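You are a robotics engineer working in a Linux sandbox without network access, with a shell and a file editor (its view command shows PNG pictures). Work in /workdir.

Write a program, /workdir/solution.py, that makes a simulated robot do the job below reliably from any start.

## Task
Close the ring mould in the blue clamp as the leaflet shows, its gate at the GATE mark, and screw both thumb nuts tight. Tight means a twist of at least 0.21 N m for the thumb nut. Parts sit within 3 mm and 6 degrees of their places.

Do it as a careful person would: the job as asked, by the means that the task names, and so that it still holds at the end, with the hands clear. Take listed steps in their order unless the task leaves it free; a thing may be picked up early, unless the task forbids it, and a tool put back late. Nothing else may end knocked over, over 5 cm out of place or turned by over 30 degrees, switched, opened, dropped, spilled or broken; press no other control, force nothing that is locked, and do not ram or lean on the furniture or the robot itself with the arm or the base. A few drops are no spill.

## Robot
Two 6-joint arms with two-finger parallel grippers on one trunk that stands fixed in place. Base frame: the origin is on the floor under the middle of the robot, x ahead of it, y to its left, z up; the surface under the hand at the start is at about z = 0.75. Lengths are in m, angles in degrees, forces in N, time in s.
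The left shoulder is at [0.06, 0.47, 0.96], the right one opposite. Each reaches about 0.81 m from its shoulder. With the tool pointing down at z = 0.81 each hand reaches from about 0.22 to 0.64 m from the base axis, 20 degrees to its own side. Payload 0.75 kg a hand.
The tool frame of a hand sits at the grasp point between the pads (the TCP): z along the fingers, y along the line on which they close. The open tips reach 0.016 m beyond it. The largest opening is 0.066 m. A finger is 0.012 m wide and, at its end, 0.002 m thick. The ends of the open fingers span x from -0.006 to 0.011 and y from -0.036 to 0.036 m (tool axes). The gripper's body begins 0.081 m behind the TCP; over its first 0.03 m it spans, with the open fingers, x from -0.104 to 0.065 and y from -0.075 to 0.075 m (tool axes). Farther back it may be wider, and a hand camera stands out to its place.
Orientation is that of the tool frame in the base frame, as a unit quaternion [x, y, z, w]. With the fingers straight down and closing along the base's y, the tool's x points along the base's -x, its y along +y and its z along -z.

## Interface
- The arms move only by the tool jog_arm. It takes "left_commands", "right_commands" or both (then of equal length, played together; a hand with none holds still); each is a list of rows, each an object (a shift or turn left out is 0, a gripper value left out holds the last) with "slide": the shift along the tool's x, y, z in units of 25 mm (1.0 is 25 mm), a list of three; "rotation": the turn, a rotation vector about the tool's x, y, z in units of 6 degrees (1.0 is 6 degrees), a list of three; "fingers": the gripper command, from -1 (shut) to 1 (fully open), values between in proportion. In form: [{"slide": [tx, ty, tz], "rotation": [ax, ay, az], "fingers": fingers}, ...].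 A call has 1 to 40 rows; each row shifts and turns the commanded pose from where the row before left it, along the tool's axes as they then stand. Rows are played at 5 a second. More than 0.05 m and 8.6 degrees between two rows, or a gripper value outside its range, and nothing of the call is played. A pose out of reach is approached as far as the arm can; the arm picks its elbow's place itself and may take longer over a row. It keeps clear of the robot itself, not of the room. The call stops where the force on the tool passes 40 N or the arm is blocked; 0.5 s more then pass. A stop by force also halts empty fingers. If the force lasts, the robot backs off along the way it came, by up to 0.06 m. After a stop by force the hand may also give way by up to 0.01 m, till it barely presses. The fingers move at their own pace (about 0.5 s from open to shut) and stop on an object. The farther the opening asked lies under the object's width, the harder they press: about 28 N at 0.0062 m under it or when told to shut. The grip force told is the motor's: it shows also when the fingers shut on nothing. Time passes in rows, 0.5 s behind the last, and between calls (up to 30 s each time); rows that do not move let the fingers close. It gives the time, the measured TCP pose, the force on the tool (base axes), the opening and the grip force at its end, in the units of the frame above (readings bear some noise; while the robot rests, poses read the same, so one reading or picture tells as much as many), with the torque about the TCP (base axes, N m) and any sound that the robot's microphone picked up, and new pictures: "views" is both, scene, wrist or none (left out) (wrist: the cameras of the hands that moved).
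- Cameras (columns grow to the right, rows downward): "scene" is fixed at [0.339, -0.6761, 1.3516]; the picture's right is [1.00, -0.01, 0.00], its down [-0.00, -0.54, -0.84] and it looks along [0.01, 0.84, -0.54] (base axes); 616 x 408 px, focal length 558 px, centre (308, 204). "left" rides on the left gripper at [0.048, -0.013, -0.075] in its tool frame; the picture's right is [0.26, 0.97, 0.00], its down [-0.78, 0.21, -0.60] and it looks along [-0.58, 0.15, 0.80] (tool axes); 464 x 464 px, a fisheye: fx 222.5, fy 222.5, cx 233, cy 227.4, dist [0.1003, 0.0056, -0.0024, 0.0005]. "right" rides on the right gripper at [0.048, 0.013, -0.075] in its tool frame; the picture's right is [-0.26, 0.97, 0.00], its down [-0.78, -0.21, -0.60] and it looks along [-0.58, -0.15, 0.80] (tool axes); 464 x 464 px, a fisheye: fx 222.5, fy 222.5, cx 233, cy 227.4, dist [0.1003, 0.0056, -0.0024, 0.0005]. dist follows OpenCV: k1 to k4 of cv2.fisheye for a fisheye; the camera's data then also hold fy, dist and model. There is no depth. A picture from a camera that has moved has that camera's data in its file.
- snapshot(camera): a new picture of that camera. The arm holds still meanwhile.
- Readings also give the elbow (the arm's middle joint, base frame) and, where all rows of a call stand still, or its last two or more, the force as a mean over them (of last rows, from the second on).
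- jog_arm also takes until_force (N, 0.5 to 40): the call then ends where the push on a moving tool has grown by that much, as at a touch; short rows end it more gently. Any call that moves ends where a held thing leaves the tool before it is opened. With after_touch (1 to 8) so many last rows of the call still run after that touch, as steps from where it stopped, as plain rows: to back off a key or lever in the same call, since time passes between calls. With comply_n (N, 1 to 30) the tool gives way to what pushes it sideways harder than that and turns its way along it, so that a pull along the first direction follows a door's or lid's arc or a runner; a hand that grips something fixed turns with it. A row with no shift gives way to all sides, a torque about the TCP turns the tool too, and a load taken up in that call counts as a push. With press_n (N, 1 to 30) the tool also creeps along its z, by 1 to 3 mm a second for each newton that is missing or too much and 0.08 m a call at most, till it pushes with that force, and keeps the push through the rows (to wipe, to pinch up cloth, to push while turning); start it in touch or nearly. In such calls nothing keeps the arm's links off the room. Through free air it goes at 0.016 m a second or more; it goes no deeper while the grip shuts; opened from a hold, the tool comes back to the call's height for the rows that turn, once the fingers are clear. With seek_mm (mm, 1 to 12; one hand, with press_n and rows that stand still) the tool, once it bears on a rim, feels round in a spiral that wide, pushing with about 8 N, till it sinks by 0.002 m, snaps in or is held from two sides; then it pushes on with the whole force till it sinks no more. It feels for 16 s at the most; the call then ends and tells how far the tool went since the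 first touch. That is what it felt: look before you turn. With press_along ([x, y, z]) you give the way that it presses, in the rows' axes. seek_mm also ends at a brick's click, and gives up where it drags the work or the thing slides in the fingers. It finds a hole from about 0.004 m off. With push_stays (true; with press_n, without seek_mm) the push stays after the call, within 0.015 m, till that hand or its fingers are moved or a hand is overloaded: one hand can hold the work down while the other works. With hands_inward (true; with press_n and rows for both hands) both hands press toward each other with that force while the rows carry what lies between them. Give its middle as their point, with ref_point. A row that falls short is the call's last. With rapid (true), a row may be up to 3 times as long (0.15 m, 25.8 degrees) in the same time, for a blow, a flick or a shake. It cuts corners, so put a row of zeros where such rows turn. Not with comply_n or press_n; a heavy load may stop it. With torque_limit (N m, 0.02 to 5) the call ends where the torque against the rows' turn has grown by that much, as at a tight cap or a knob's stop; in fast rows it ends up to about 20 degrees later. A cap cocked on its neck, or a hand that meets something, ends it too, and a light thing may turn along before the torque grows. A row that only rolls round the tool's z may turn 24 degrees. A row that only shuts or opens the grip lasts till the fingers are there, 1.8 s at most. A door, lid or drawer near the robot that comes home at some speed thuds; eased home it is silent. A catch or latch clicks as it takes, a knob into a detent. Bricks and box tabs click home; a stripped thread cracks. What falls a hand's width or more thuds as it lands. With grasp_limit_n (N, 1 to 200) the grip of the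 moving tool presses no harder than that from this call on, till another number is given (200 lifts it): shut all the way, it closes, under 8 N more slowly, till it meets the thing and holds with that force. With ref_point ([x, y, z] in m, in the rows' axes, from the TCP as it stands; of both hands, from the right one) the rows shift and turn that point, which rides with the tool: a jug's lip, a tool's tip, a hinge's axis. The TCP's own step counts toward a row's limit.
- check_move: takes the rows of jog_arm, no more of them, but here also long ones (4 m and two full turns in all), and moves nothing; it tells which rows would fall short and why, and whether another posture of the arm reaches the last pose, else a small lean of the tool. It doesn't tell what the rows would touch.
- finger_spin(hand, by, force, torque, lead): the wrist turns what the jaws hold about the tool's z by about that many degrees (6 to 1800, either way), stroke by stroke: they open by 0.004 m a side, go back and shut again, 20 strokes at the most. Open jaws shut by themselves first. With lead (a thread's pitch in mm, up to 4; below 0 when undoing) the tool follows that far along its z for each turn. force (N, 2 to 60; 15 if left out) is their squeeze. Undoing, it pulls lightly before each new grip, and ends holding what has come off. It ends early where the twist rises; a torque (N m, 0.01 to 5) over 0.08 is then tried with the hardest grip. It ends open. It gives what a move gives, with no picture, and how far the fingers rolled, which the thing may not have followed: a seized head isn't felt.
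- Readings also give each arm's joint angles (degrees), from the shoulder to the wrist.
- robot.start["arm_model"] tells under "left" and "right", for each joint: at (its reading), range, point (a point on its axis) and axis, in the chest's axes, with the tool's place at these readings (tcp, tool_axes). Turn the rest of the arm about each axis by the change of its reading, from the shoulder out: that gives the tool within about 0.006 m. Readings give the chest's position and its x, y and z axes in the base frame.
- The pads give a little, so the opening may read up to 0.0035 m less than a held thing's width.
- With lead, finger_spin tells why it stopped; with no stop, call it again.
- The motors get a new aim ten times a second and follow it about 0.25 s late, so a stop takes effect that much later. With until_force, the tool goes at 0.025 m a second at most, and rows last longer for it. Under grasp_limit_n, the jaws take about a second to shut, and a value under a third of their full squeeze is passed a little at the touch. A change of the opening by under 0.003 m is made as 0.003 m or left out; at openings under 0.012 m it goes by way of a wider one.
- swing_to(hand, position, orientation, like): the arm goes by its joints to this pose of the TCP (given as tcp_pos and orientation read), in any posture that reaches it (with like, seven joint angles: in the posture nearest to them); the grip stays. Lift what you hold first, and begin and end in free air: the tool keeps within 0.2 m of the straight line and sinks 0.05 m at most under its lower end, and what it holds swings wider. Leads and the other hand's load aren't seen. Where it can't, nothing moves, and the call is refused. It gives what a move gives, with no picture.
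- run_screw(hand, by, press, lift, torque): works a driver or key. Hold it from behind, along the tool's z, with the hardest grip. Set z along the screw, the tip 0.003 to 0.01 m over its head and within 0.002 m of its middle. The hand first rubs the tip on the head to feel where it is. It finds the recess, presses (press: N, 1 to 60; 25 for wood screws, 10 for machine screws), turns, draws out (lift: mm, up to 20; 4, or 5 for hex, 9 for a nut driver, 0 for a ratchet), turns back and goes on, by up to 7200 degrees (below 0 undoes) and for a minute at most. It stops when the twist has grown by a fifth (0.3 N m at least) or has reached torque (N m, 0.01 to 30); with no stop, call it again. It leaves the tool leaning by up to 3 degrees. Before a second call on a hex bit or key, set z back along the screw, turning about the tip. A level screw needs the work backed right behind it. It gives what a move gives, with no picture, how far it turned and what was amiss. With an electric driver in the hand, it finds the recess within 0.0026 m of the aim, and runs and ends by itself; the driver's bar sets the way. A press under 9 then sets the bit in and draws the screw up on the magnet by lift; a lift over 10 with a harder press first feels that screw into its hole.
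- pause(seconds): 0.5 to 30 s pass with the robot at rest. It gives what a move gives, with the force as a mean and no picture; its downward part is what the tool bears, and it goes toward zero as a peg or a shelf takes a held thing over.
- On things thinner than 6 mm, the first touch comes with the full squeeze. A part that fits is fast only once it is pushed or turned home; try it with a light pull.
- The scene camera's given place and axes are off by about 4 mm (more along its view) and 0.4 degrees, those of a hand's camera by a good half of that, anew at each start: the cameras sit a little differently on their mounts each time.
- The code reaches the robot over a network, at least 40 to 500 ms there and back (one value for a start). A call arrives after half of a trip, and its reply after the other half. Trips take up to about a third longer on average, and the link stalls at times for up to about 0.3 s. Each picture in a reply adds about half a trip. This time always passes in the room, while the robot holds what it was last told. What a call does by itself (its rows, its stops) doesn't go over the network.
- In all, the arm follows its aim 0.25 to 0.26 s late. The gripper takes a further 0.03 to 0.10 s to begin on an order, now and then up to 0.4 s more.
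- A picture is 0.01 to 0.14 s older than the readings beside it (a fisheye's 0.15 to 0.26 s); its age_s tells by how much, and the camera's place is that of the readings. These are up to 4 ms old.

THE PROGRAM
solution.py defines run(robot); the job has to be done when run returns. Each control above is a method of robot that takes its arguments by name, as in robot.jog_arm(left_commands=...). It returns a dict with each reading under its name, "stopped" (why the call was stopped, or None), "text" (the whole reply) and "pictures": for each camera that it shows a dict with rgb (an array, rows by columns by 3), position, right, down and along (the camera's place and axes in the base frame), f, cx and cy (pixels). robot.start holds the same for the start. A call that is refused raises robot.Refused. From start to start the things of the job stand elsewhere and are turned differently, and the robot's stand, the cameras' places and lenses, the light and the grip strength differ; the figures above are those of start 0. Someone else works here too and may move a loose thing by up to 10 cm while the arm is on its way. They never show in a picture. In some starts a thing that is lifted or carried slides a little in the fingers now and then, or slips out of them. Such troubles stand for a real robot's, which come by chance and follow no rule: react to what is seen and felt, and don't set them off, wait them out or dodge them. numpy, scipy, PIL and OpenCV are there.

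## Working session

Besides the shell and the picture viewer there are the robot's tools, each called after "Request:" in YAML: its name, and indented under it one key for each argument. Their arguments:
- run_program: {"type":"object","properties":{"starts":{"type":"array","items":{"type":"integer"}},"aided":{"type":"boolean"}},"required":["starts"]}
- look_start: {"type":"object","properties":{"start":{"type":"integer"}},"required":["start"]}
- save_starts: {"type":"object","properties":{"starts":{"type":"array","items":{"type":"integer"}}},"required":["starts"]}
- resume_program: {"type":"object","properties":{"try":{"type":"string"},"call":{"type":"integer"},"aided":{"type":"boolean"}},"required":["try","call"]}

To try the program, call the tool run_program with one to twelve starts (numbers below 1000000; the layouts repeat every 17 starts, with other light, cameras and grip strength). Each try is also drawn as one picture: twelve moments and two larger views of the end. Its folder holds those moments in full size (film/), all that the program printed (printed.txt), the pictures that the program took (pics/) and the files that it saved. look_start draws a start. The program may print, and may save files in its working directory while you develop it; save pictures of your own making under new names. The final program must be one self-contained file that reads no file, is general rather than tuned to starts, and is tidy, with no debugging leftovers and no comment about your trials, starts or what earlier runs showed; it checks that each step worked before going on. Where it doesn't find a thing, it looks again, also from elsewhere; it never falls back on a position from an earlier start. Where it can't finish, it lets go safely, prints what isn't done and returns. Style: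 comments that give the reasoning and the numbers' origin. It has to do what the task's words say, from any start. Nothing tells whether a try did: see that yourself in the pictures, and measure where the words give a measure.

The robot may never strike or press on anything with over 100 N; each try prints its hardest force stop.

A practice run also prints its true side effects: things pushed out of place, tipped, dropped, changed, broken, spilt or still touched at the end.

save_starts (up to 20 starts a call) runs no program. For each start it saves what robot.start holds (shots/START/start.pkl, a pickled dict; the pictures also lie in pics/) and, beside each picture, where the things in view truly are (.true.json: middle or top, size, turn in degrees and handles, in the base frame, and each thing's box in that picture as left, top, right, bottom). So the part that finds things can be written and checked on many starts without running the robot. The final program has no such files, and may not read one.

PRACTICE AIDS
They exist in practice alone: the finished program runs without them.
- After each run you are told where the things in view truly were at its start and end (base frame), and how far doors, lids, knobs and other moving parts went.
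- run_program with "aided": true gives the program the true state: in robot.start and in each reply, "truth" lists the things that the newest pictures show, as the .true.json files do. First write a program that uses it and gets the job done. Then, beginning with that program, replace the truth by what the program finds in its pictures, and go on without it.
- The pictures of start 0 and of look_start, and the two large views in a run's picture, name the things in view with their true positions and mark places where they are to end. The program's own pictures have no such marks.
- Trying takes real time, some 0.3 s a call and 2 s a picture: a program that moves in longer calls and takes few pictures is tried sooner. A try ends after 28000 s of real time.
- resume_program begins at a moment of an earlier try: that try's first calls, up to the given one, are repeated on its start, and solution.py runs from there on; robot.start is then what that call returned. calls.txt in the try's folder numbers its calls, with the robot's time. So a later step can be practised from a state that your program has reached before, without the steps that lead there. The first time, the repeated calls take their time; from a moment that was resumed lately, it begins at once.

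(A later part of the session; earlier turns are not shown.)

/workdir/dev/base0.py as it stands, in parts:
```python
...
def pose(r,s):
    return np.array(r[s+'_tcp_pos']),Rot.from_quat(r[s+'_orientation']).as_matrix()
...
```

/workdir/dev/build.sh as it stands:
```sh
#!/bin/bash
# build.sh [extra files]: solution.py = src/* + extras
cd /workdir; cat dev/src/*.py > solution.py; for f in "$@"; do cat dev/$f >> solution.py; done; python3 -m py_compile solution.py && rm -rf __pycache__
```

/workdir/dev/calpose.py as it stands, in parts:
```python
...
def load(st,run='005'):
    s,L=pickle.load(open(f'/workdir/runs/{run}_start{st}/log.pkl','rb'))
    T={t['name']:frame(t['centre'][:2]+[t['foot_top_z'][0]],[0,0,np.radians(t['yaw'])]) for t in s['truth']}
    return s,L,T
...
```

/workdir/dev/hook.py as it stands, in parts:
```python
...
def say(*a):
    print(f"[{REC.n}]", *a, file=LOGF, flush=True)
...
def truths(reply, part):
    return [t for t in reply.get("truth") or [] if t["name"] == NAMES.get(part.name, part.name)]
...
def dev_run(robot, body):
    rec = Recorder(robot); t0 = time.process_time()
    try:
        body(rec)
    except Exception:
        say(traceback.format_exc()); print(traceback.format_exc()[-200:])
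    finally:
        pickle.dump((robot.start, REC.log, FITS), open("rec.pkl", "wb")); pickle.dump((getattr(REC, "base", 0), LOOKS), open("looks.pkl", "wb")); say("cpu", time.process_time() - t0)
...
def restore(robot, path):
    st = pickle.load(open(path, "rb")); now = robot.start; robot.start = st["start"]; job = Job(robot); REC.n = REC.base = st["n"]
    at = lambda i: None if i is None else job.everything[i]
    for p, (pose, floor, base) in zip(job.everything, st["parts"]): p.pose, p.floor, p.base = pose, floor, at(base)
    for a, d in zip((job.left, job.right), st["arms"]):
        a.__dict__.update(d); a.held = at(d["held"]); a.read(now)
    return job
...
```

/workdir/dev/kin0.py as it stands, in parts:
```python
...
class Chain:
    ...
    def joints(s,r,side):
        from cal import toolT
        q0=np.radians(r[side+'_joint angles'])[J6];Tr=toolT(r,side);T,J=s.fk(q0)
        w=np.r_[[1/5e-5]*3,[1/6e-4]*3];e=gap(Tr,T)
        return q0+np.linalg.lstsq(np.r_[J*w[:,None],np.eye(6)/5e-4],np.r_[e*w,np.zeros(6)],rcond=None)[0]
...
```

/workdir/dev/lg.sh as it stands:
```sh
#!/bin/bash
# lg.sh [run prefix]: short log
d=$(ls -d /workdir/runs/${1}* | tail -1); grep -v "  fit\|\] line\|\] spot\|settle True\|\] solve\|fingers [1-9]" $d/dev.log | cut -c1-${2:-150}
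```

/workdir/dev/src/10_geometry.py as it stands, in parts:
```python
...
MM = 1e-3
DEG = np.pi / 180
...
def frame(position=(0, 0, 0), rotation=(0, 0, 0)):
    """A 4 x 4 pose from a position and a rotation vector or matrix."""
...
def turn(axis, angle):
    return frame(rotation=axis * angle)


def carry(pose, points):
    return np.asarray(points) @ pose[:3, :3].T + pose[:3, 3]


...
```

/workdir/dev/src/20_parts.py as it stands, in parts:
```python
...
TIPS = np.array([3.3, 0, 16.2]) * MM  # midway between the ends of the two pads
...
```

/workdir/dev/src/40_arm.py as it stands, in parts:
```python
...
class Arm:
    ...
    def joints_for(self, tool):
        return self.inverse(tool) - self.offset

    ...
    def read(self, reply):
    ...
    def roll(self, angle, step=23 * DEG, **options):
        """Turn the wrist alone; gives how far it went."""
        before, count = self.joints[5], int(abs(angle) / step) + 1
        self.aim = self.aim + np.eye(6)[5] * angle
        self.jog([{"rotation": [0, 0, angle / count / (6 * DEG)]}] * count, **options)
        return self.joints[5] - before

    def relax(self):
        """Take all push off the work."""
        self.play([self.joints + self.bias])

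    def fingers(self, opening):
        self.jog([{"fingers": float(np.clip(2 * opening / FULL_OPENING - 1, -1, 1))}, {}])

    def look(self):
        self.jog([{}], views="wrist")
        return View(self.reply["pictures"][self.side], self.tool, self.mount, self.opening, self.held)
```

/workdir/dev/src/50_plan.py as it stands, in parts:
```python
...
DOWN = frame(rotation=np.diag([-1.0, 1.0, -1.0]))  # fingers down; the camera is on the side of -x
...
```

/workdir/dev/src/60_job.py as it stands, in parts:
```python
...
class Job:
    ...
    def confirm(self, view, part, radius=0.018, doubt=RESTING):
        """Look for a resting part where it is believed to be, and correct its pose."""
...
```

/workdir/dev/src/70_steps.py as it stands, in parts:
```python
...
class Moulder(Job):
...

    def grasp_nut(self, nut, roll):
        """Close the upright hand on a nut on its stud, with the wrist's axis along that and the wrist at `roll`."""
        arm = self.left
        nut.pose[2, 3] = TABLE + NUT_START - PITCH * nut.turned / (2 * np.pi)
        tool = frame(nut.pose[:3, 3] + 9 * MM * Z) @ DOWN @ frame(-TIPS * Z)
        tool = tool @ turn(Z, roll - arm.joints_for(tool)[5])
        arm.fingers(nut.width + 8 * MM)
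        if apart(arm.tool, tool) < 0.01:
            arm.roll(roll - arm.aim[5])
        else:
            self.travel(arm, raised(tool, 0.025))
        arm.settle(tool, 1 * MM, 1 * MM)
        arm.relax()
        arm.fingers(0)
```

Request:
resume_program:
  try: "030_start0"
  call: 891
  aided: true

```text
start 0: the program ran to its end; ended at 1735 s after 82 calls; force stops 0; side effects: mould nut0 is still touched; picture: runs/031_start0/film.png
truly, at the start (base frame, m): mould clamp middle [0.437, 0.118, 0.788], turned -166.0 degrees; pink mould half middle [0.29, 0.145, 0.758], turned 114.0 degrees; brass core middle [0.318, -0.118, 0.772], turned -104.0 degrees; yellow mould half middle [0.457, 0.238, 0.758], turned 83.0 degrees; pressure plate middle [0.493, -0.088, 0.766], turned -87.0 degrees; locating pin middle [0.334, -0.039, 0.766], turned -104.0 degrees; spacer middle [0.372, -0.059, 0.767], turned -104.0 degrees; locating pin middle [0.324, -0.078, 0.766], turned -104.0 degrees; spacer middle [0.358, -0.117, 0.767], turned -104.0 degrees; thumb nut middle [0.416, -0.07, 0.77], turned -104.0 degrees; thumb nut middle [0.402, -0.128, 0.77], turned -104.0 degrees; fittings board middle [0.368, -0.089, 0.756], turned -104.0 degrees; plate rest middle [0.493, -0.088, 0.756], turned -87.0 degrees; mould leaflet middle [0.747, 0.174, 0.883], turned -75.0 degrees; ring case middle [0.44, 0.485, 0.769], turned -89.0 degrees; ring case middle [0.355, 0.485, 0.769], turned -94.0 degrees
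truly, at the end (base frame, m): mould clamp middle [0.438, 0.118, 0.788], turned -164.0 degrees; pink mould half middle [0.439, 0.118, 0.772], turned -164.0 degrees; yellow mould half middle [0.439, 0.118, 0.788], turned -164.0 degrees; pressure plate middle [0.439, 0.118, 0.8], turned 16.0 degrees; spacer middle [0.386, 0.104, 0.809], turned 66.0 degrees; spacer middle [0.491, 0.133, 0.809], turned -48.0 degrees; thumb nut middle [0.385, 0.103, 0.822], turned -83.0 degrees; thumb nut middle [0.491, 0.133, 0.822], turned -69.0 degrees; fittings board middle [0.367, -0.088, 0.756], turned -103.0 degrees; plate rest middle [0.493, -0.088, 0.756], turned -87.0 degrees; counterweight middle [0.525, -0.531, 0.767], turned -90.0 degrees; mould leaflet middle [0.747, 0.174, 0.883], turned -75.0 degrees; ring case middle [0.355, 0.485, 0.769], turned -94.0 degrees; weight board middle [0.555, -0.565, 0.765], turned -90.0 degrees; ring case middle [0.525, 0.485, 0.769], turned -86.0 degrees; counterweight middle [0.595, -0.599, 0.767], turned -90.0 degrees
ble(f"the {self.side} arm was stopped: {stopped}")
<run_path>.Trouble: the left arm was stopped: stopped in row 3 (left hand): the held thing left the tool; the commanded pose is now the measured one
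```

```bash
cd /workdir; dev/lg.sh 031 130 | grep -v "fingers\|sink" | awk '/tq/ && !/turned/ {printf "%s/%s/%s ", $2,$4,$6; if ($7!="None") printf "%s ", $0; next} {print}' | head -20; python3 - <<'E'
import pickle
s,log,f=pickle.load(open('runs/031_start0/rec.pkl','rb'))
for n,k,r in log[-8:]: print(r['left_opening'],r['left_finger_force'],r['left_torque'],r['left_ft_force'],r['left_joint angles'][-1] if 'left_joint angles' in r else None)
E
```

```text
[740] grip turned 2197 lag 0.0 tq 0.080 0.0281 [0.383, 0.106, 0.822] -65.0 0 [(0.8, 0)] None True
2203/-0.05/-0.0 2208/-0.20/0.5 2214/-0.23/0.8 2220/-0.19/0.7 2226/-0.35/0.8 [746] step turned 2226 lag 0.4 tq -0.230 0.027 [0.383, 0.107, 0.822] -82.0 0 [(0.8, 0)] None True
[755] grip turned 2197 lag -0.1 tq 0.000 0.0288 [0.489, 0.134, 0.822] -59.0 0 [(0.8, 0)] None True
2203/0.01/0.1 2209/-0.05/0.2 2214/-0.28/0.7 2220/-0.37/0.5 [760] step turned 2220 lag 0.3 tq -0.251 0.027 [0.489, 0.134, 0.822] -66.0 0 [(0.8, 0)] None True
[769] grip turned 2226 lag -0.2 tq -0.071 0.029 [0.383, 0.107, 0.822] -82.0 0 [(0.8, 0)] None True
2231/-0.27/0.8 2238/-0.20/0.3 2244/-0.09/0.5 2250/-0.03/-0.0 2255/-0.33/0.9 [775] step turned 2255 lag 0.7 tq -0.230 0.027 [0.383, 0.107, 0.822] -83.0 0 [(0.8, 0)] None True
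[784] grip turned 2220 lag -0.2 tq 0.020 0.0292 [0.489, 0.134, 0.822] -66.0 0 [(0.8, 0)] None True
2226/-0.21/0.4 2232/-0.10/0.2 2238/0.00/0.2 2243/-0.28/0.9 2249/-0.38/0.9 [790] step turned 2249 lag 0.8 tq -0.260 0.027 [0.489, 0.134, 0.822] -71.0 0 [(0.8, 0)] None True
[800] grip turned 2255 lag -0.0 tq -0.069 0.029 [0.383, 0.107, 0.822] -83.0 0 [(0.8, 0)] None True
2260/-0.31/0.7 2266/-0.16/0.7 2273/0.04/0.3 2279/-0.03/0.5 2284/-0.27/0.8 2290/-0.43/1.0 2296/-0.37/0.8 2302/-0.33/1.0 2309/-0.01/0.0 2315/-0.01/0.2 2321/-0.06/0.3 2327/-0.11/-0.1 2333/-0.16/0.5 [814] STOP jog_arm stopped in row 3 (left hand): the held thing left the tool; the commanded pose is now the measured one False
[814] Traceback (most recent call last):
  File "solution.py", line 1278, in dev_run
    body(rec)
    ~~~~^^^^^
  File "solution.py", line 1324, in body
    nut.turned += L.roll(6 * DEG, 3 * DEG); say(f"  {nut.turned / DEG:.0f} tq {tq():.2f} lag {(L.aim - L.joints)[5] / DEG:.1f}", L
                  ~~~~~~^^^^^^^^^^^^^^^^^^
  File "solution.py", line 649, in roll
    self.jog([{"rotation": [0, 0, angle / count / (6 * DEG)]}] * count, **options)
    ~~~~~~~~^^^^^^^^^^^^^^^^^^^^^^^^^^^^^^^^^^^^^^^^^^^^^^^^^^^^^^^^^^^^^^^^^^^^^^
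0.0275 27.3 [-0.08, 0.01, 0.37] [-0.4, -1.6, 0.2] 109.1
0.0277 27.8 [-0.15, -0.14, 0.33] [-1.3, -2.1, -0.2] 103.2
0.0194 28.1 [-0.09, -0.14, 0.01] [-2.2, -2.9, 0.3] 96.3
0.0182 27.7 [-0.11, 0.0, 0.01] [-5.0, -1.1, 1.4] 90.4
0.0144 28.1 [-0.12, -0.01, 0.06] [-8.1, 1.5, 5.8] 84.6
0.0115 27.6 [-0.03, -0.02, 0.11] [-9.9, 3.5, 7.7] 78.2
0.0099 27.8 [-0.09, 0.02, 0.16] [-9.6, 2.8, 8.5] 72.6
0.0 21.4 [-0.02, -0.02, -0.04] [-0.8, 1.1, 1.5] 66.5
```

```bash
cd /workdir; python3 - <<'E'
def sub(f,a,b,n=1):
    s=open(f).read(); assert a in s,(f,a); open(f,'w').write(s.replace(a,b,n))
f='dev/src/70_steps.py'
sub(f,'def grasp_nut(self, nut, roll):','def grasp_nut(self, nut, roll, x=0, z=9):')
sub(f,'''        tool = frame(nut.pose[:3, 3] + 9 * MM * Z) @ DOWN @ frame(-TIPS * Z)
        tool = tool @ turn(Z, roll - arm.joints_for(tool)[5])
''','''        tool = frame(nut.pose[:3, 3] + z * MM * Z) @ DOWN @ frame(-TIPS * Z)
        tool = tool @ turn(Z, roll - arm.joints_for(tool)[5]) @ frame(-x * MM * X)
''')
E
cat > dev/exp_nut2.py <<'E'
def body(robot):
    global Job
    Job = Moulder
    job = restore(robot, "/workdir/runs/030_start0/ck_down.pkl"); P = job.parts; L = job.left
    L.aim = L.joints.copy()
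    def tq(): return np.array(L.reply["left_torque"]) @ L.tool[:3, 2]
    def state(tag, nut):
        v = L.look(); ts = truths(L.reply, nut); t = min(ts, key=lambda t: norm(t["centre"][:2] - L.tool[:2, 3])) if ts else {}
        ok = job.confirm(v, P.clamp, 0)
        say(tag, f"tq {tq():.2f}", L.opening, t.get("yaw"), L.reply.get("sound"), ok, carry(inv(L.tool), nut.pose[:3, 3]) / MM)
    for nut in P.nuts: nut.turned = 2197 * DEG
    L.fingers(38 * MM); out = []
    for i in range(12):
        L.roll((6 if i % 6 < 3 else -6) * DEG, 3 * DEG); out.append(f"{tq():.2f}")
    say("free", *out)
    for limit, x, z in (.15, 3.3, 9), (.25, 3.3, 9), (.25, 3.3, 9), (.35, 3.3, 9), (.5, 3.3, 4), (.5, 2, 9):
        for nut in P.nuts[::-1]:
            job.grasp_nut(nut, -20 * DEG, x, z); state(f"grip {limit} {x} {z}", nut); q = L.joints[5]
            L.read(robot.jog_arm(left_commands=[{"rotation": [0, 0, 1.5 / 6]}] * 30, ref_point=[x * MM, 0, 0], torque_limit=limit)); L.aim = L.joints.copy()
            say(f"   went {(L.joints[5] - q) / DEG:.1f} tq {tq():.2f}", L.reply["stopped"]); state("   after", nut); L.relax()
def run(robot):
    dev_run(robot, body)
E
dev/build.sh hook.py exp_nut2.py
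```

```text
(no output)
```

Request:
resume_program:
  try: "030_start0"
  call: 891
  aided: true

```text
start 0: the program ran to its end; ended at 1914 s after 164 calls; force stops 0; side effects: mould nut1 is still touched; picture: runs/032_start0/film.png
truly, at the start (base frame, m): mould clamp middle [0.437, 0.118, 0.788], turned -166.0 degrees; pink mould half middle [0.29, 0.145, 0.758], turned 114.0 degrees; brass core middle [0.318, -0.118, 0.772], turned -104.0 degrees; yellow mould half middle [0.457, 0.238, 0.758], turned 83.0 degrees; pressure plate middle [0.493, -0.088, 0.766], turned -87.0 degrees; locating pin middle [0.334, -0.039, 0.766], turned -104.0 degrees; spacer middle [0.372, -0.059, 0.767], turned -104.0 degrees; locating pin middle [0.324, -0.078, 0.766], turned -104.0 degrees; spacer middle [0.358, -0.117, 0.767], turned -104.0 degrees; thumb nut middle [0.416, -0.07, 0.77], turned -104.0 degrees; thumb nut middle [0.402, -0.128, 0.77], turned -104.0 degrees; fittings board middle [0.368, -0.089, 0.756], turned -104.0 degrees; plate rest middle [0.493, -0.088, 0.756], turned -87.0 degrees; mould leaflet middle [0.747, 0.174, 0.883], turned -75.0 degrees; ring case middle [0.44, 0.485, 0.769], turned -89.0 degrees; ring case middle [0.355, 0.485, 0.769], turned -94.0 degrees
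truly, at the end (base frame, m): mould clamp middle [0.44, 0.119, 0.788], turned -168.0 degrees; pink mould half middle [0.44, 0.119, 0.772], turned -168.0 degrees; yellow mould half middle [0.441, 0.119, 0.788], turned -168.0 degrees; pressure plate middle [0.441, 0.119, 0.8], turned 12.0 degrees; spacer middle [0.386, 0.109, 0.809], turned 61.0 degrees; spacer middle [0.493, 0.131, 0.809], turned -52.0 degrees; thumb nut middle [0.386, 0.108, 0.822], turned -104.0 degrees; thumb nut middle [0.494, 0.131, 0.822], turned -84.0 degrees; plate rest middle [0.493, -0.088, 0.756], turned -87.0 degrees; mould leaflet middle [0.747, 0.174, 0.883], turned -75.0 degrees; fittings board middle [0.367, -0.088, 0.756], turned -103.0 degrees; counterweight middle [0.525, -0.531, 0.767], turned -90.0 degrees; ring case middle [0.525, 0.485, 0.769], turned -86.0 degrees; ring case middle [0.44, 0.485, 0.769], turned -89.0 degrees; ring case middle [0.355, 0.485, 0.769], turned -94.0 degrees; weight board middle [0.555, -0.565, 0.765], turned -90.0 degrees
```

```bash
cd /workdir; dev/lg.sh 032 170 | grep -v "fingers\|sink\|STOP"
```

```text
[745] free -0.02 -0.04 -0.02 0.05 0.03 0.04 -0.04 -0.05 -0.03 0.03 0.07 0.06
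[757] grip 0.15 3.3 9 tq -0.05 0.029 -68.0 None True [ 3.45  0.99 25.7 ]
[758]    went 29.7 tq 0.22 stopped in row 22 (left hand): the torque grew by the amount asked; the commanded pose is now the measured one
[759]    after tq 0.09 0.027 -78.0 None True [ 3.79  0.64 26.17]
[768] grip 0.15 3.3 9 tq -0.08 0.0292 -59.0 None True [ 2.5  -0.05 25.68]
[769]    went 22.3 tq 0.17 stopped in row 17 (left hand): the torque grew by the amount asked; the commanded pose is now the measured one
[770]    after tq 0.11 0.027 -61.0 None True [ 3.04  0.1  25.89]
[779] grip 0.25 3.3 9 tq -0.03 0.029 -78.0 None True [ 2.07  0.73 25.65]
[780]    went 37.0 tq 0.22 stopped in row 27 (left hand): the torque grew by the amount asked; the commanded pose is now the measured one
[781]    after tq 0.12 0.027 -86.0 None True [ 4.03 -0.09 25.84]
[790] grip 0.25 3.3 9 tq 0.04 0.0292 -61.0 None True [ 2.73 -0.08 24.27]
[791]    went 31.4 tq 0.21 stopped in row 23 (left hand): the torque grew by the amount asked; the commanded pose is now the measured one
[792]    after tq 0.11 0.027 -69.0 None True [ 3.01  0.3  24.87]
[801] grip 0.25 3.3 9 tq -0.08 0.0281 -86.0 None True [ 2.67  0.71 25.42]
[802]    went 0.8 tq 0.02 stopped in row 3 (left hand): the torque grew by the amount asked; the commanded pose is now the measured one
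[803]    after tq 0.02 0.0281 -87.0 None True [ 2.49  0.78 25.49]
[818] grip 0.25 3.3 9 tq -0.03 0.0288 -69.0 None True [ 3.46  0.12 24.59]
[819]    went 36.3 tq 0.22 stopped in row 26 (left hand): the torque grew by the amount asked; the commanded pose is now the measured one
[820]    after tq 0.14 0.027 -75.0 None True [ 4.44  0.32 24.86]
[829] grip 0.35 3.3 9 tq -0.09 0.0279 -87.0 None True [ 1.33  0.65 26.58]
[830]    went 43.5 tq 0.01 stopped in row 30 (left hand): the torque grew by the amount asked; the commanded pose is now the measured one
[831]    after tq 0.03 0.0272 -90.0 None True [ 4.02 -0.09 26.9 ]
[841] grip 0.35 3.3 9 tq -0.01 0.0283 -75.0 None True [ 3.06  0.03 24.8 ]
[842]    went 41.2 tq 0.09 stopped in row 29 (left hand): the torque grew by the amount asked; the commanded pose is now the measured one
[843]    after tq 0.01 0.027 -79.0 None True [ 2.8   0.22 25.33]
[852] grip 0.5 3.3 4 tq -0.22 0.0272 -91.0 None True [ 1.05  0.93 21.02]
[853]    went 44.8 tq -0.06 None
[854]    after tq -0.03 0.0272 -101.0 None True [-4.71 -0.57 20.49]
[863] grip 0.5 3.3 4 tq -0.04 0.0277 -78.0 None True [ 4.02 -0.15 20.17]
[864]    went 44.1 tq -0.41 None
[865]    after tq -0.29 0.0272 -80.0 None True [ 5.15  0.12 20.91]
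[876] grip 0.5 2 9 tq 0.05 0.0281 -101.0 None True [ 1.72  0.9  25.66]
[877]    went 9.2 tq 0.04 stopped in row 8 (left hand): the torque grew by the amount asked; the commanded pose is now the measured one
[878]    after tq 0.00 0.0272 -101.0 None True [ 1.79  1.24 25.93]
[893] grip 0.5 2 9 tq -0.25 0.0274 -80.0 None True [ 2.38  0.01 24.48]
[894]    went 44.4 tq -0.29 None
[895]    after tq -0.19 0.0268 -84.0 None True [-7.71  0.26 24.92]
[896] cpu 3.29272965
```

```bash
cd /workdir; python3 - <<'E'
import pickle
s,log,f=pickle.load(open('runs/031_start0/rec.pkl','rb'))
for i,(n,k,r) in enumerate(log):
    t=[(x['yaw']) for x in r.get('truth') or [] if x['name']=='thumb nut']
    if i<32 or i>64: print(i+733,round(r['t'],1),'op',r['left_opening'],'tq',r['left_torque'][2],'F',r['left_ft_force'],'q6',r['left_joint angles'][-1] if 'left_joint angles' in r else [v for kk,v in r.items() if 'joint' in kk][0][-1],t)
print([x for x in log[-3][2]['truth'] if 'nut' in x['name']]); print(log[12][2]['text'][:1500])
E
```

```text
733 1616.6 op 0.038 tq 0.04 F [0.1, 0.7, -0.1] q6 0.8 [-68.0, -59.0]
734 1618.8 op 0.038 tq -0.07 F [-2.0, 2.7, -1.0] q6 149.1 [-68.0, -59.0]
735 1620.1 op 0.038 tq -0.03 F [2.7, -4.7, -1.3] q6 149.7 [-68.0, -59.0]
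736 1621.3 op 0.038 tq -0.02 F [3.2, -3.2, -1.5] q6 150.2 [-68.0, -59.0]
737 1622.6 op 0.038 tq -0.04 F [3.7, -4.7, -1.5] q6 150.3 [-68.0, -59.0]
738 1623.6 op 0.038 tq 0.01 F [2.3, -2.3, -1.3] q6 150.3 [-68.0, -59.0]
739 1625.1 op 0.0281 tq -0.05 F [2.6, -4.8, -0.1] q6 150.3 [-65.0, -59.0]
740 1626.1 op 0.0281 tq -0.08 F [2.8, -4.7, -0.1] q6 150.3 [-65.0, -59.0]
741 1627.8 op 0.0272 tq 0.05 F [1.3, -1.3, 0.5] q6 144.3 [-65.0, -59.0]
742 1629.3 op 0.027 tq 0.2 F [-0.2, -0.9, -0.1] q6 138.9 [-66.0, -59.0]
743 1630.7 op 0.027 tq 0.23 F [1.2, -0.8, 0.0] q6 133.1 [-71.0, -59.0]
744 1632.2 op 0.027 tq 0.19 F [0.5, -1.6, -0.1] q6 126.9 [-77.0, -59.0]
745 1633.7 op 0.027 tq 0.35 F [0.3, -2.0, 0.2] q6 121.1 [-81.0, -59.0]
746 1634.8 op 0.027 tq 0.23 F [-1.2, 0.4, 0.1] q6 120.8 [-82.0, -59.0]
747 1636.1 op 0.027 tq 0.02 F [1.9, -2.8, -0.3] q6 120.7 [-82.0, -59.0]
748 1637.3 op 0.038 tq 0.01 F [1.6, -2.1, -1.8] q6 120.7 [-82.0, -59.0]
749 1639.0 op 0.038 tq 0.03 F [0.2, 0.3, -2.0] q6 120.6 [-82.0, -59.0]
750 1641.8 op 0.038 tq -0.06 F [-6.2, 4.6, -0.4] q6 149.5 [-82.0, -59.0]
751 1643.1 op 0.038 tq -0.05 F [0.8, -0.7, 1.0] q6 150.1 [-82.0, -59.0]
752 1644.7 op 0.038 tq -0.01 F [-1.4, -0.4, 1.0] q6 150.1 [-82.0, -59.0]
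753 1645.8 op 0.038 tq -0.01 F [3.9, -3.1, 0.7] q6 150.1 [-82.0, -59.0]
754 1647.2 op 0.0288 tq 0.02 F [3.1, -3.2, -0.2] q6 150.1 [-82.0, -59.0]
755 1648.3 op 0.0288 tq 0.0 F [2.9, -2.5, 0.3] q6 150.1 [-82.0, -59.0]
756 1650.0 op 0.0281 tq -0.01 F [-1.7, 1.5, -0.5] q6 144.4 [-82.0, -59.0]
757 1651.4 op 0.0272 tq 0.05 F [0.9, 1.1, 0.4] q6 138.4 [-82.0, -59.0]
758 1652.9 op 0.027 tq 0.28 F [-1.6, 2.2, 0.3] q6 133.0 [-82.0, -61.0]
759 1654.3 op 0.027 tq 0.37 F [-4.4, 3.6, 0.1] q6 126.8 [-82.0, -66.0]
760 1655.4 op 0.027 tq 0.25 F [-4.7, 3.7, -0.4] q6 126.5 [-82.0, -66.0]
761 1656.7 op 0.027 tq 0.01 F [3.4, -2.1, 2.5] q6 126.4 [-82.0, -67.0]
762 1658.1 op 0.038 tq 0.02 F [4.7, -3.6, -0.2] q6 126.4 [-82.0, -67.0]
763 1659.8 op 0.038 tq 0.01 F [0.7, 0.4, -3.1] q6 126.4 [-82.0, -67.0]
764 1661.8 op 0.038 tq -0.05 F [4.0, -5.2, -2.5] q6 149.8 [-82.0, -67.0]
798 1711.0 op 0.038 tq 0.01 F [-1.1, 0.7, -1.2] q6 150.2 [-83.0, -71.0]
799 1712.5 op 0.029 tq 0.08 F [0.5, -1.6, -0.5] q6 150.2 [-83.0, -71.0]
800 1713.5 op 0.029 tq 0.07 F [1.6, -0.3, 1.2] q6 150.2 [-83.0, -71.0]
801 1715.2 op 0.0292 tq 0.31 F [-2.0, 0.9, 0.6] q6 144.9 [-83.0, -71.0]
802 1716.7 op 0.029 tq 0.16 F [-1.1, 0.6, 0.1] q6 139.0 [-83.0, -71.0]
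803 1718.1 op 0.0284 tq -0.04 F [-0.7, 0.7, -0.1] q6 132.5 [-83.0, -71.0]
804 1719.6 op 0.0274 tq 0.03 F [0.3, -0.5, 0.4] q6 126.8 [-83.0, -71.0]
805 1721.0 op 0.027 tq 0.27 F [0.6, -2.4, 0.3] q6 121.0 [-83.0, -71.0]
806 1722.5 op 0.0272 tq 0.43 F [-0.7, -1.5, 0.0] q6 115.2 [-85.0, -71.0]
807 1723.9 op 0.0275 tq 0.37 F [-0.4, -1.6, 0.2] q6 109.1 [-86.0, -71.0]
808 1725.3 op 0.0277 tq 0.33 F [-1.3, -2.1, -0.2] q6 103.2 [-87.0, -71.0]
809 1726.8 op 0.0194 tq 0.01 F [-2.2, -2.9, 0.3] q6 96.3 [-87.0, -71.0]
810 1728.2 op 0.0182 tq 0.01 F [-5.0, -1.1, 1.4] q6 90.4 [-89.0, -71.0]
811 1729.7 op 0.0144 tq 0.06 F [-8.1, 1.5, 5.8] q6 84.6 [-89.0, -71.0]
812 1731.1 op 0.0115 tq 0.11 F [-9.9, 3.5, 7.7] q6 78.2 [-89.0, -71.0]
813 1732.6 op 0.0099 tq 0.16 F [-9.6, 2.8, 8.5] q6 72.6 [-89.0, -71.0]
814 1734.5 op 0.0 tq -0.04 F [-0.8, 1.1, 1.5] q6 66.5 [-83.0, -69.0]
[{'name': 'thumb nut', 'centre': [0.383, 0.107, 0.822], 'size': [0.03, 0.03, 0.016], 'yaw': -89.0, 'tilt': 0, 'foot_top_z': [0.814, 0.83]}, {'name': 'thumb nut', 'centre': [0.489, 0.134, 0.822], 'size': [0.03, 0.03, 0.016], 'yaw': -71.0, 'tilt': 0, 'foot_top_z': [0.814, 0.83]}]
t: 1633.7
left_tcp_pos: [0.3858, 0.107, 0.8375]
left_orientation: [-0.564, 0.824, 0.019, 0.041]
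left_ft_force: [0.3, -2.0, 0.2]
left_torque: [0.04, 0.0, 0.35]
left_opening: 0.027
left_finger_force: 28.2
left_joint angles: [50.1, 35.8, 0.0, 80.3, -5.4, 65.6, 121.1]
left_elbow: [0.203, 0.298, 1.1691]
right_tcp_pos: [0.2982, -0.3461, 0.956]
right_orientation: [-0.029, 0.999, 0.02, 0.016]
right_ft_force: [0.8, -0.2, 0.6]
right_torque: [0.03, 0.0, 0.01]
right_opening: 0.036
right_finger_force: 0.1
right_joint angles: [26.5, -14.9, 0.0, 126.3, 1.4, 66.0, 22.6]
right_elbow: [0.042, -0.4789, 1.2651]
left joints allow a turn about the tool's z of: [290.0, -50.0]
chest position: [0.0001, 0.0001, 0.96]
chest axes: [[1.0, 0.0, 0.0], [0.0, 1.0, 0.0], [0.0, 0.0, 1.0]]
```

```bash
cd /workdir; cat > dev/exp_nut2.py <<'E'
def body(robot):
    global Job
    Job = Moulder
    job = restore(robot, "/workdir/runs/030_start0/ck_down.pkl"); P = job.parts; L = job.left
    L.aim = L.joints.copy()
    def tq(): return -np.array(L.reply["left_torque"]) @ L.tool[:3, 2]
    def yaws(): return [int(truths(L.reply, P.clamp)[0]["yaw"] + 166 - t["yaw"]) for t in sorted(truths(L.reply, P.nuts[0]), key=lambda t: t["centre"][0])]
    for nut in P.nuts: nut.turned = 2197 * DEG
    for nut, x, z, steps in (1, 3.3, 9, [2.5] * 20), (0, 3.3, 9, [2.5] * 20), (1, 3.3, 4, [2.5] * 20), (0, 3.3, 4, [2.5] * 20), (1, 3.3, 9, [-2.5] * 20):
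        k = 1 - nut; nut = P.nuts[nut]
        job.grasp_nut(nut, -20 * DEG, x, z); job.confirm(L.look(), P.clamp, 0); out = []
        for s in steps:
            L.read(robot.jog_arm(left_commands=[{"rotation": [0, 0, s / 6]}], ref_point=[x * MM, 0, 0]))
            out.append(f"{tq() * 100:.0f}:{yaws()[k]}" + (f"({L.opening / MM:.0f})" if L.opening > .0278 else "") + (L.reply.get("sound") or ""))
        L.aim = L.joints.copy(); L.relax(); L.fingers(.038); say(k, x, z, *out, "|", yaws())
def run(robot):
    dev_run(robot, body)
E
dev/build.sh hook.py exp_nut2.py
```

```text
(no output)
```

Request:
resume_program:
  try: "030_start0"
  call: 891
  aided: true

```text
start 0: the program ran to its end; ended at 1804 s after 155 calls; force stops 0; side effects: none; picture: runs/033_start0/film.png
truly, at the start (base frame, m): mould clamp middle [0.437, 0.118, 0.788], turned -166.0 degrees; pink mould half middle [0.29, 0.145, 0.758], turned 114.0 degrees; brass core middle [0.318, -0.118, 0.772], turned -104.0 degrees; yellow mould half middle [0.457, 0.238, 0.758], turned 83.0 degrees; pressure plate middle [0.493, -0.088, 0.766], turned -87.0 degrees; locating pin middle [0.334, -0.039, 0.766], turned -104.0 degrees; spacer middle [0.372, -0.059, 0.767], turned -104.0 degrees; locating pin middle [0.324, -0.078, 0.766], turned -104.0 degrees; spacer middle [0.358, -0.117, 0.767], turned -104.0 degrees; thumb nut middle [0.416, -0.07, 0.77], turned -104.0 degrees; thumb nut middle [0.402, -0.128, 0.77], turned -104.0 degrees; fittings board middle [0.368, -0.089, 0.756], turned -104.0 degrees; plate rest middle [0.493, -0.088, 0.756], turned -87.0 degrees; mould leaflet middle [0.747, 0.174, 0.883], turned -75.0 degrees; ring case middle [0.44, 0.485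, 0.769], turned -89.0 degrees; ring case middle [0.355, 0.485, 0.769], turned -94.0 degrees
truly, at the end (base frame, m): mould clamp middle [0.432, 0.133, 0.788], turned -163.0 degrees; pink mould half middle [0.432, 0.133, 0.772], turned -163.0 degrees; yellow mould half middle [0.433, 0.133, 0.788], turned -162.0 degrees; pressure plate middle [0.433, 0.133, 0.8], turned 17.0 degrees; spacer middle [0.38, 0.118, 0.809], turned 67.0 degrees; spacer middle [0.484, 0.15, 0.809], turned -47.0 degrees; thumb nut middle [0.379, 0.117, 0.822], turned -46.0 degrees; thumb nut middle [0.484, 0.15, 0.822], turned -79.0 degrees; fittings board middle [0.367, -0.088, 0.756], turned -103.0 degrees; plate rest middle [0.493, -0.088, 0.756], turned -87.0 degrees; counterweight middle [0.525, -0.531, 0.767], turned -90.0 degrees; mould leaflet middle [0.747, 0.174, 0.883], turned -75.0 degrees; counterweight middle [0.525, -0.599, 0.767], turned -90.0 degrees; weight board middle [0.555, -0.565, 0.765], turned -90.0 degrees; ring case middle [0.525, 0.485, 0.769], turned -86.0 degrees; pad middle [0.44, 0.525, 0.753], turned -90.0 degrees
```

```bash
cd /workdir; dev/lg.sh 033 400 | grep -v "fingers\|sink\|STOP"
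```

```text
[763] 0 3.3 9 16:69(29) 19:70(29) 12:70(29) 13:71(29) 6:71(28) 2:71(28) -9:70 9:70 21:71 11:73 19:76 27:78 30:80 33:82 32:85 42:86 33:89 47:91 49:93 36:95 | [96, 59]
[793] 1 3.3 9 22:60(29) 19:60(29) 13:60(29) 14:60(29) 8:60(28) 2:60(28) -17:60 14:59 27:60 40:62 27:64 39:66 49:68 44:70 39:73 43:75 63:77 51:79 58:80 59:80 | [96, 81]
[823] 0 3.3 4 27:96 50:96 56:96 63:96 51:97 48:97(28) 46:98(28) 42:98(28) 38:98(29) 40:98(29) 35:98(29) 31:98(29) 4:98(28) 6:99(28) 8:99 11:98 18:98 21:98 28:98 32:98 | [98, 80]
[856] 1 3.3 4 28:80 43:80 53:80 52:81 52:81(28) 51:81(28) 50:81(28) 48:81(29) 43:82(29) 43:83(29) 3:82(28) 10:83 18:82 22:82 22:82 26:82 33:82 -2:83 1:83 6:83 | [98, 83]
[887] 0 3.3 9 -68:98 -61:95 -59:93 -56:92 -53:89 -45:87 -46:84 -39:81 -31:78 -38:76 -22:73 -27:71 -18:68 -17:66 -25:63 -21:60 -15:57 -13:54 -12:52 -16:49 | [49, 82]
[887] cpu 0.9015653
```

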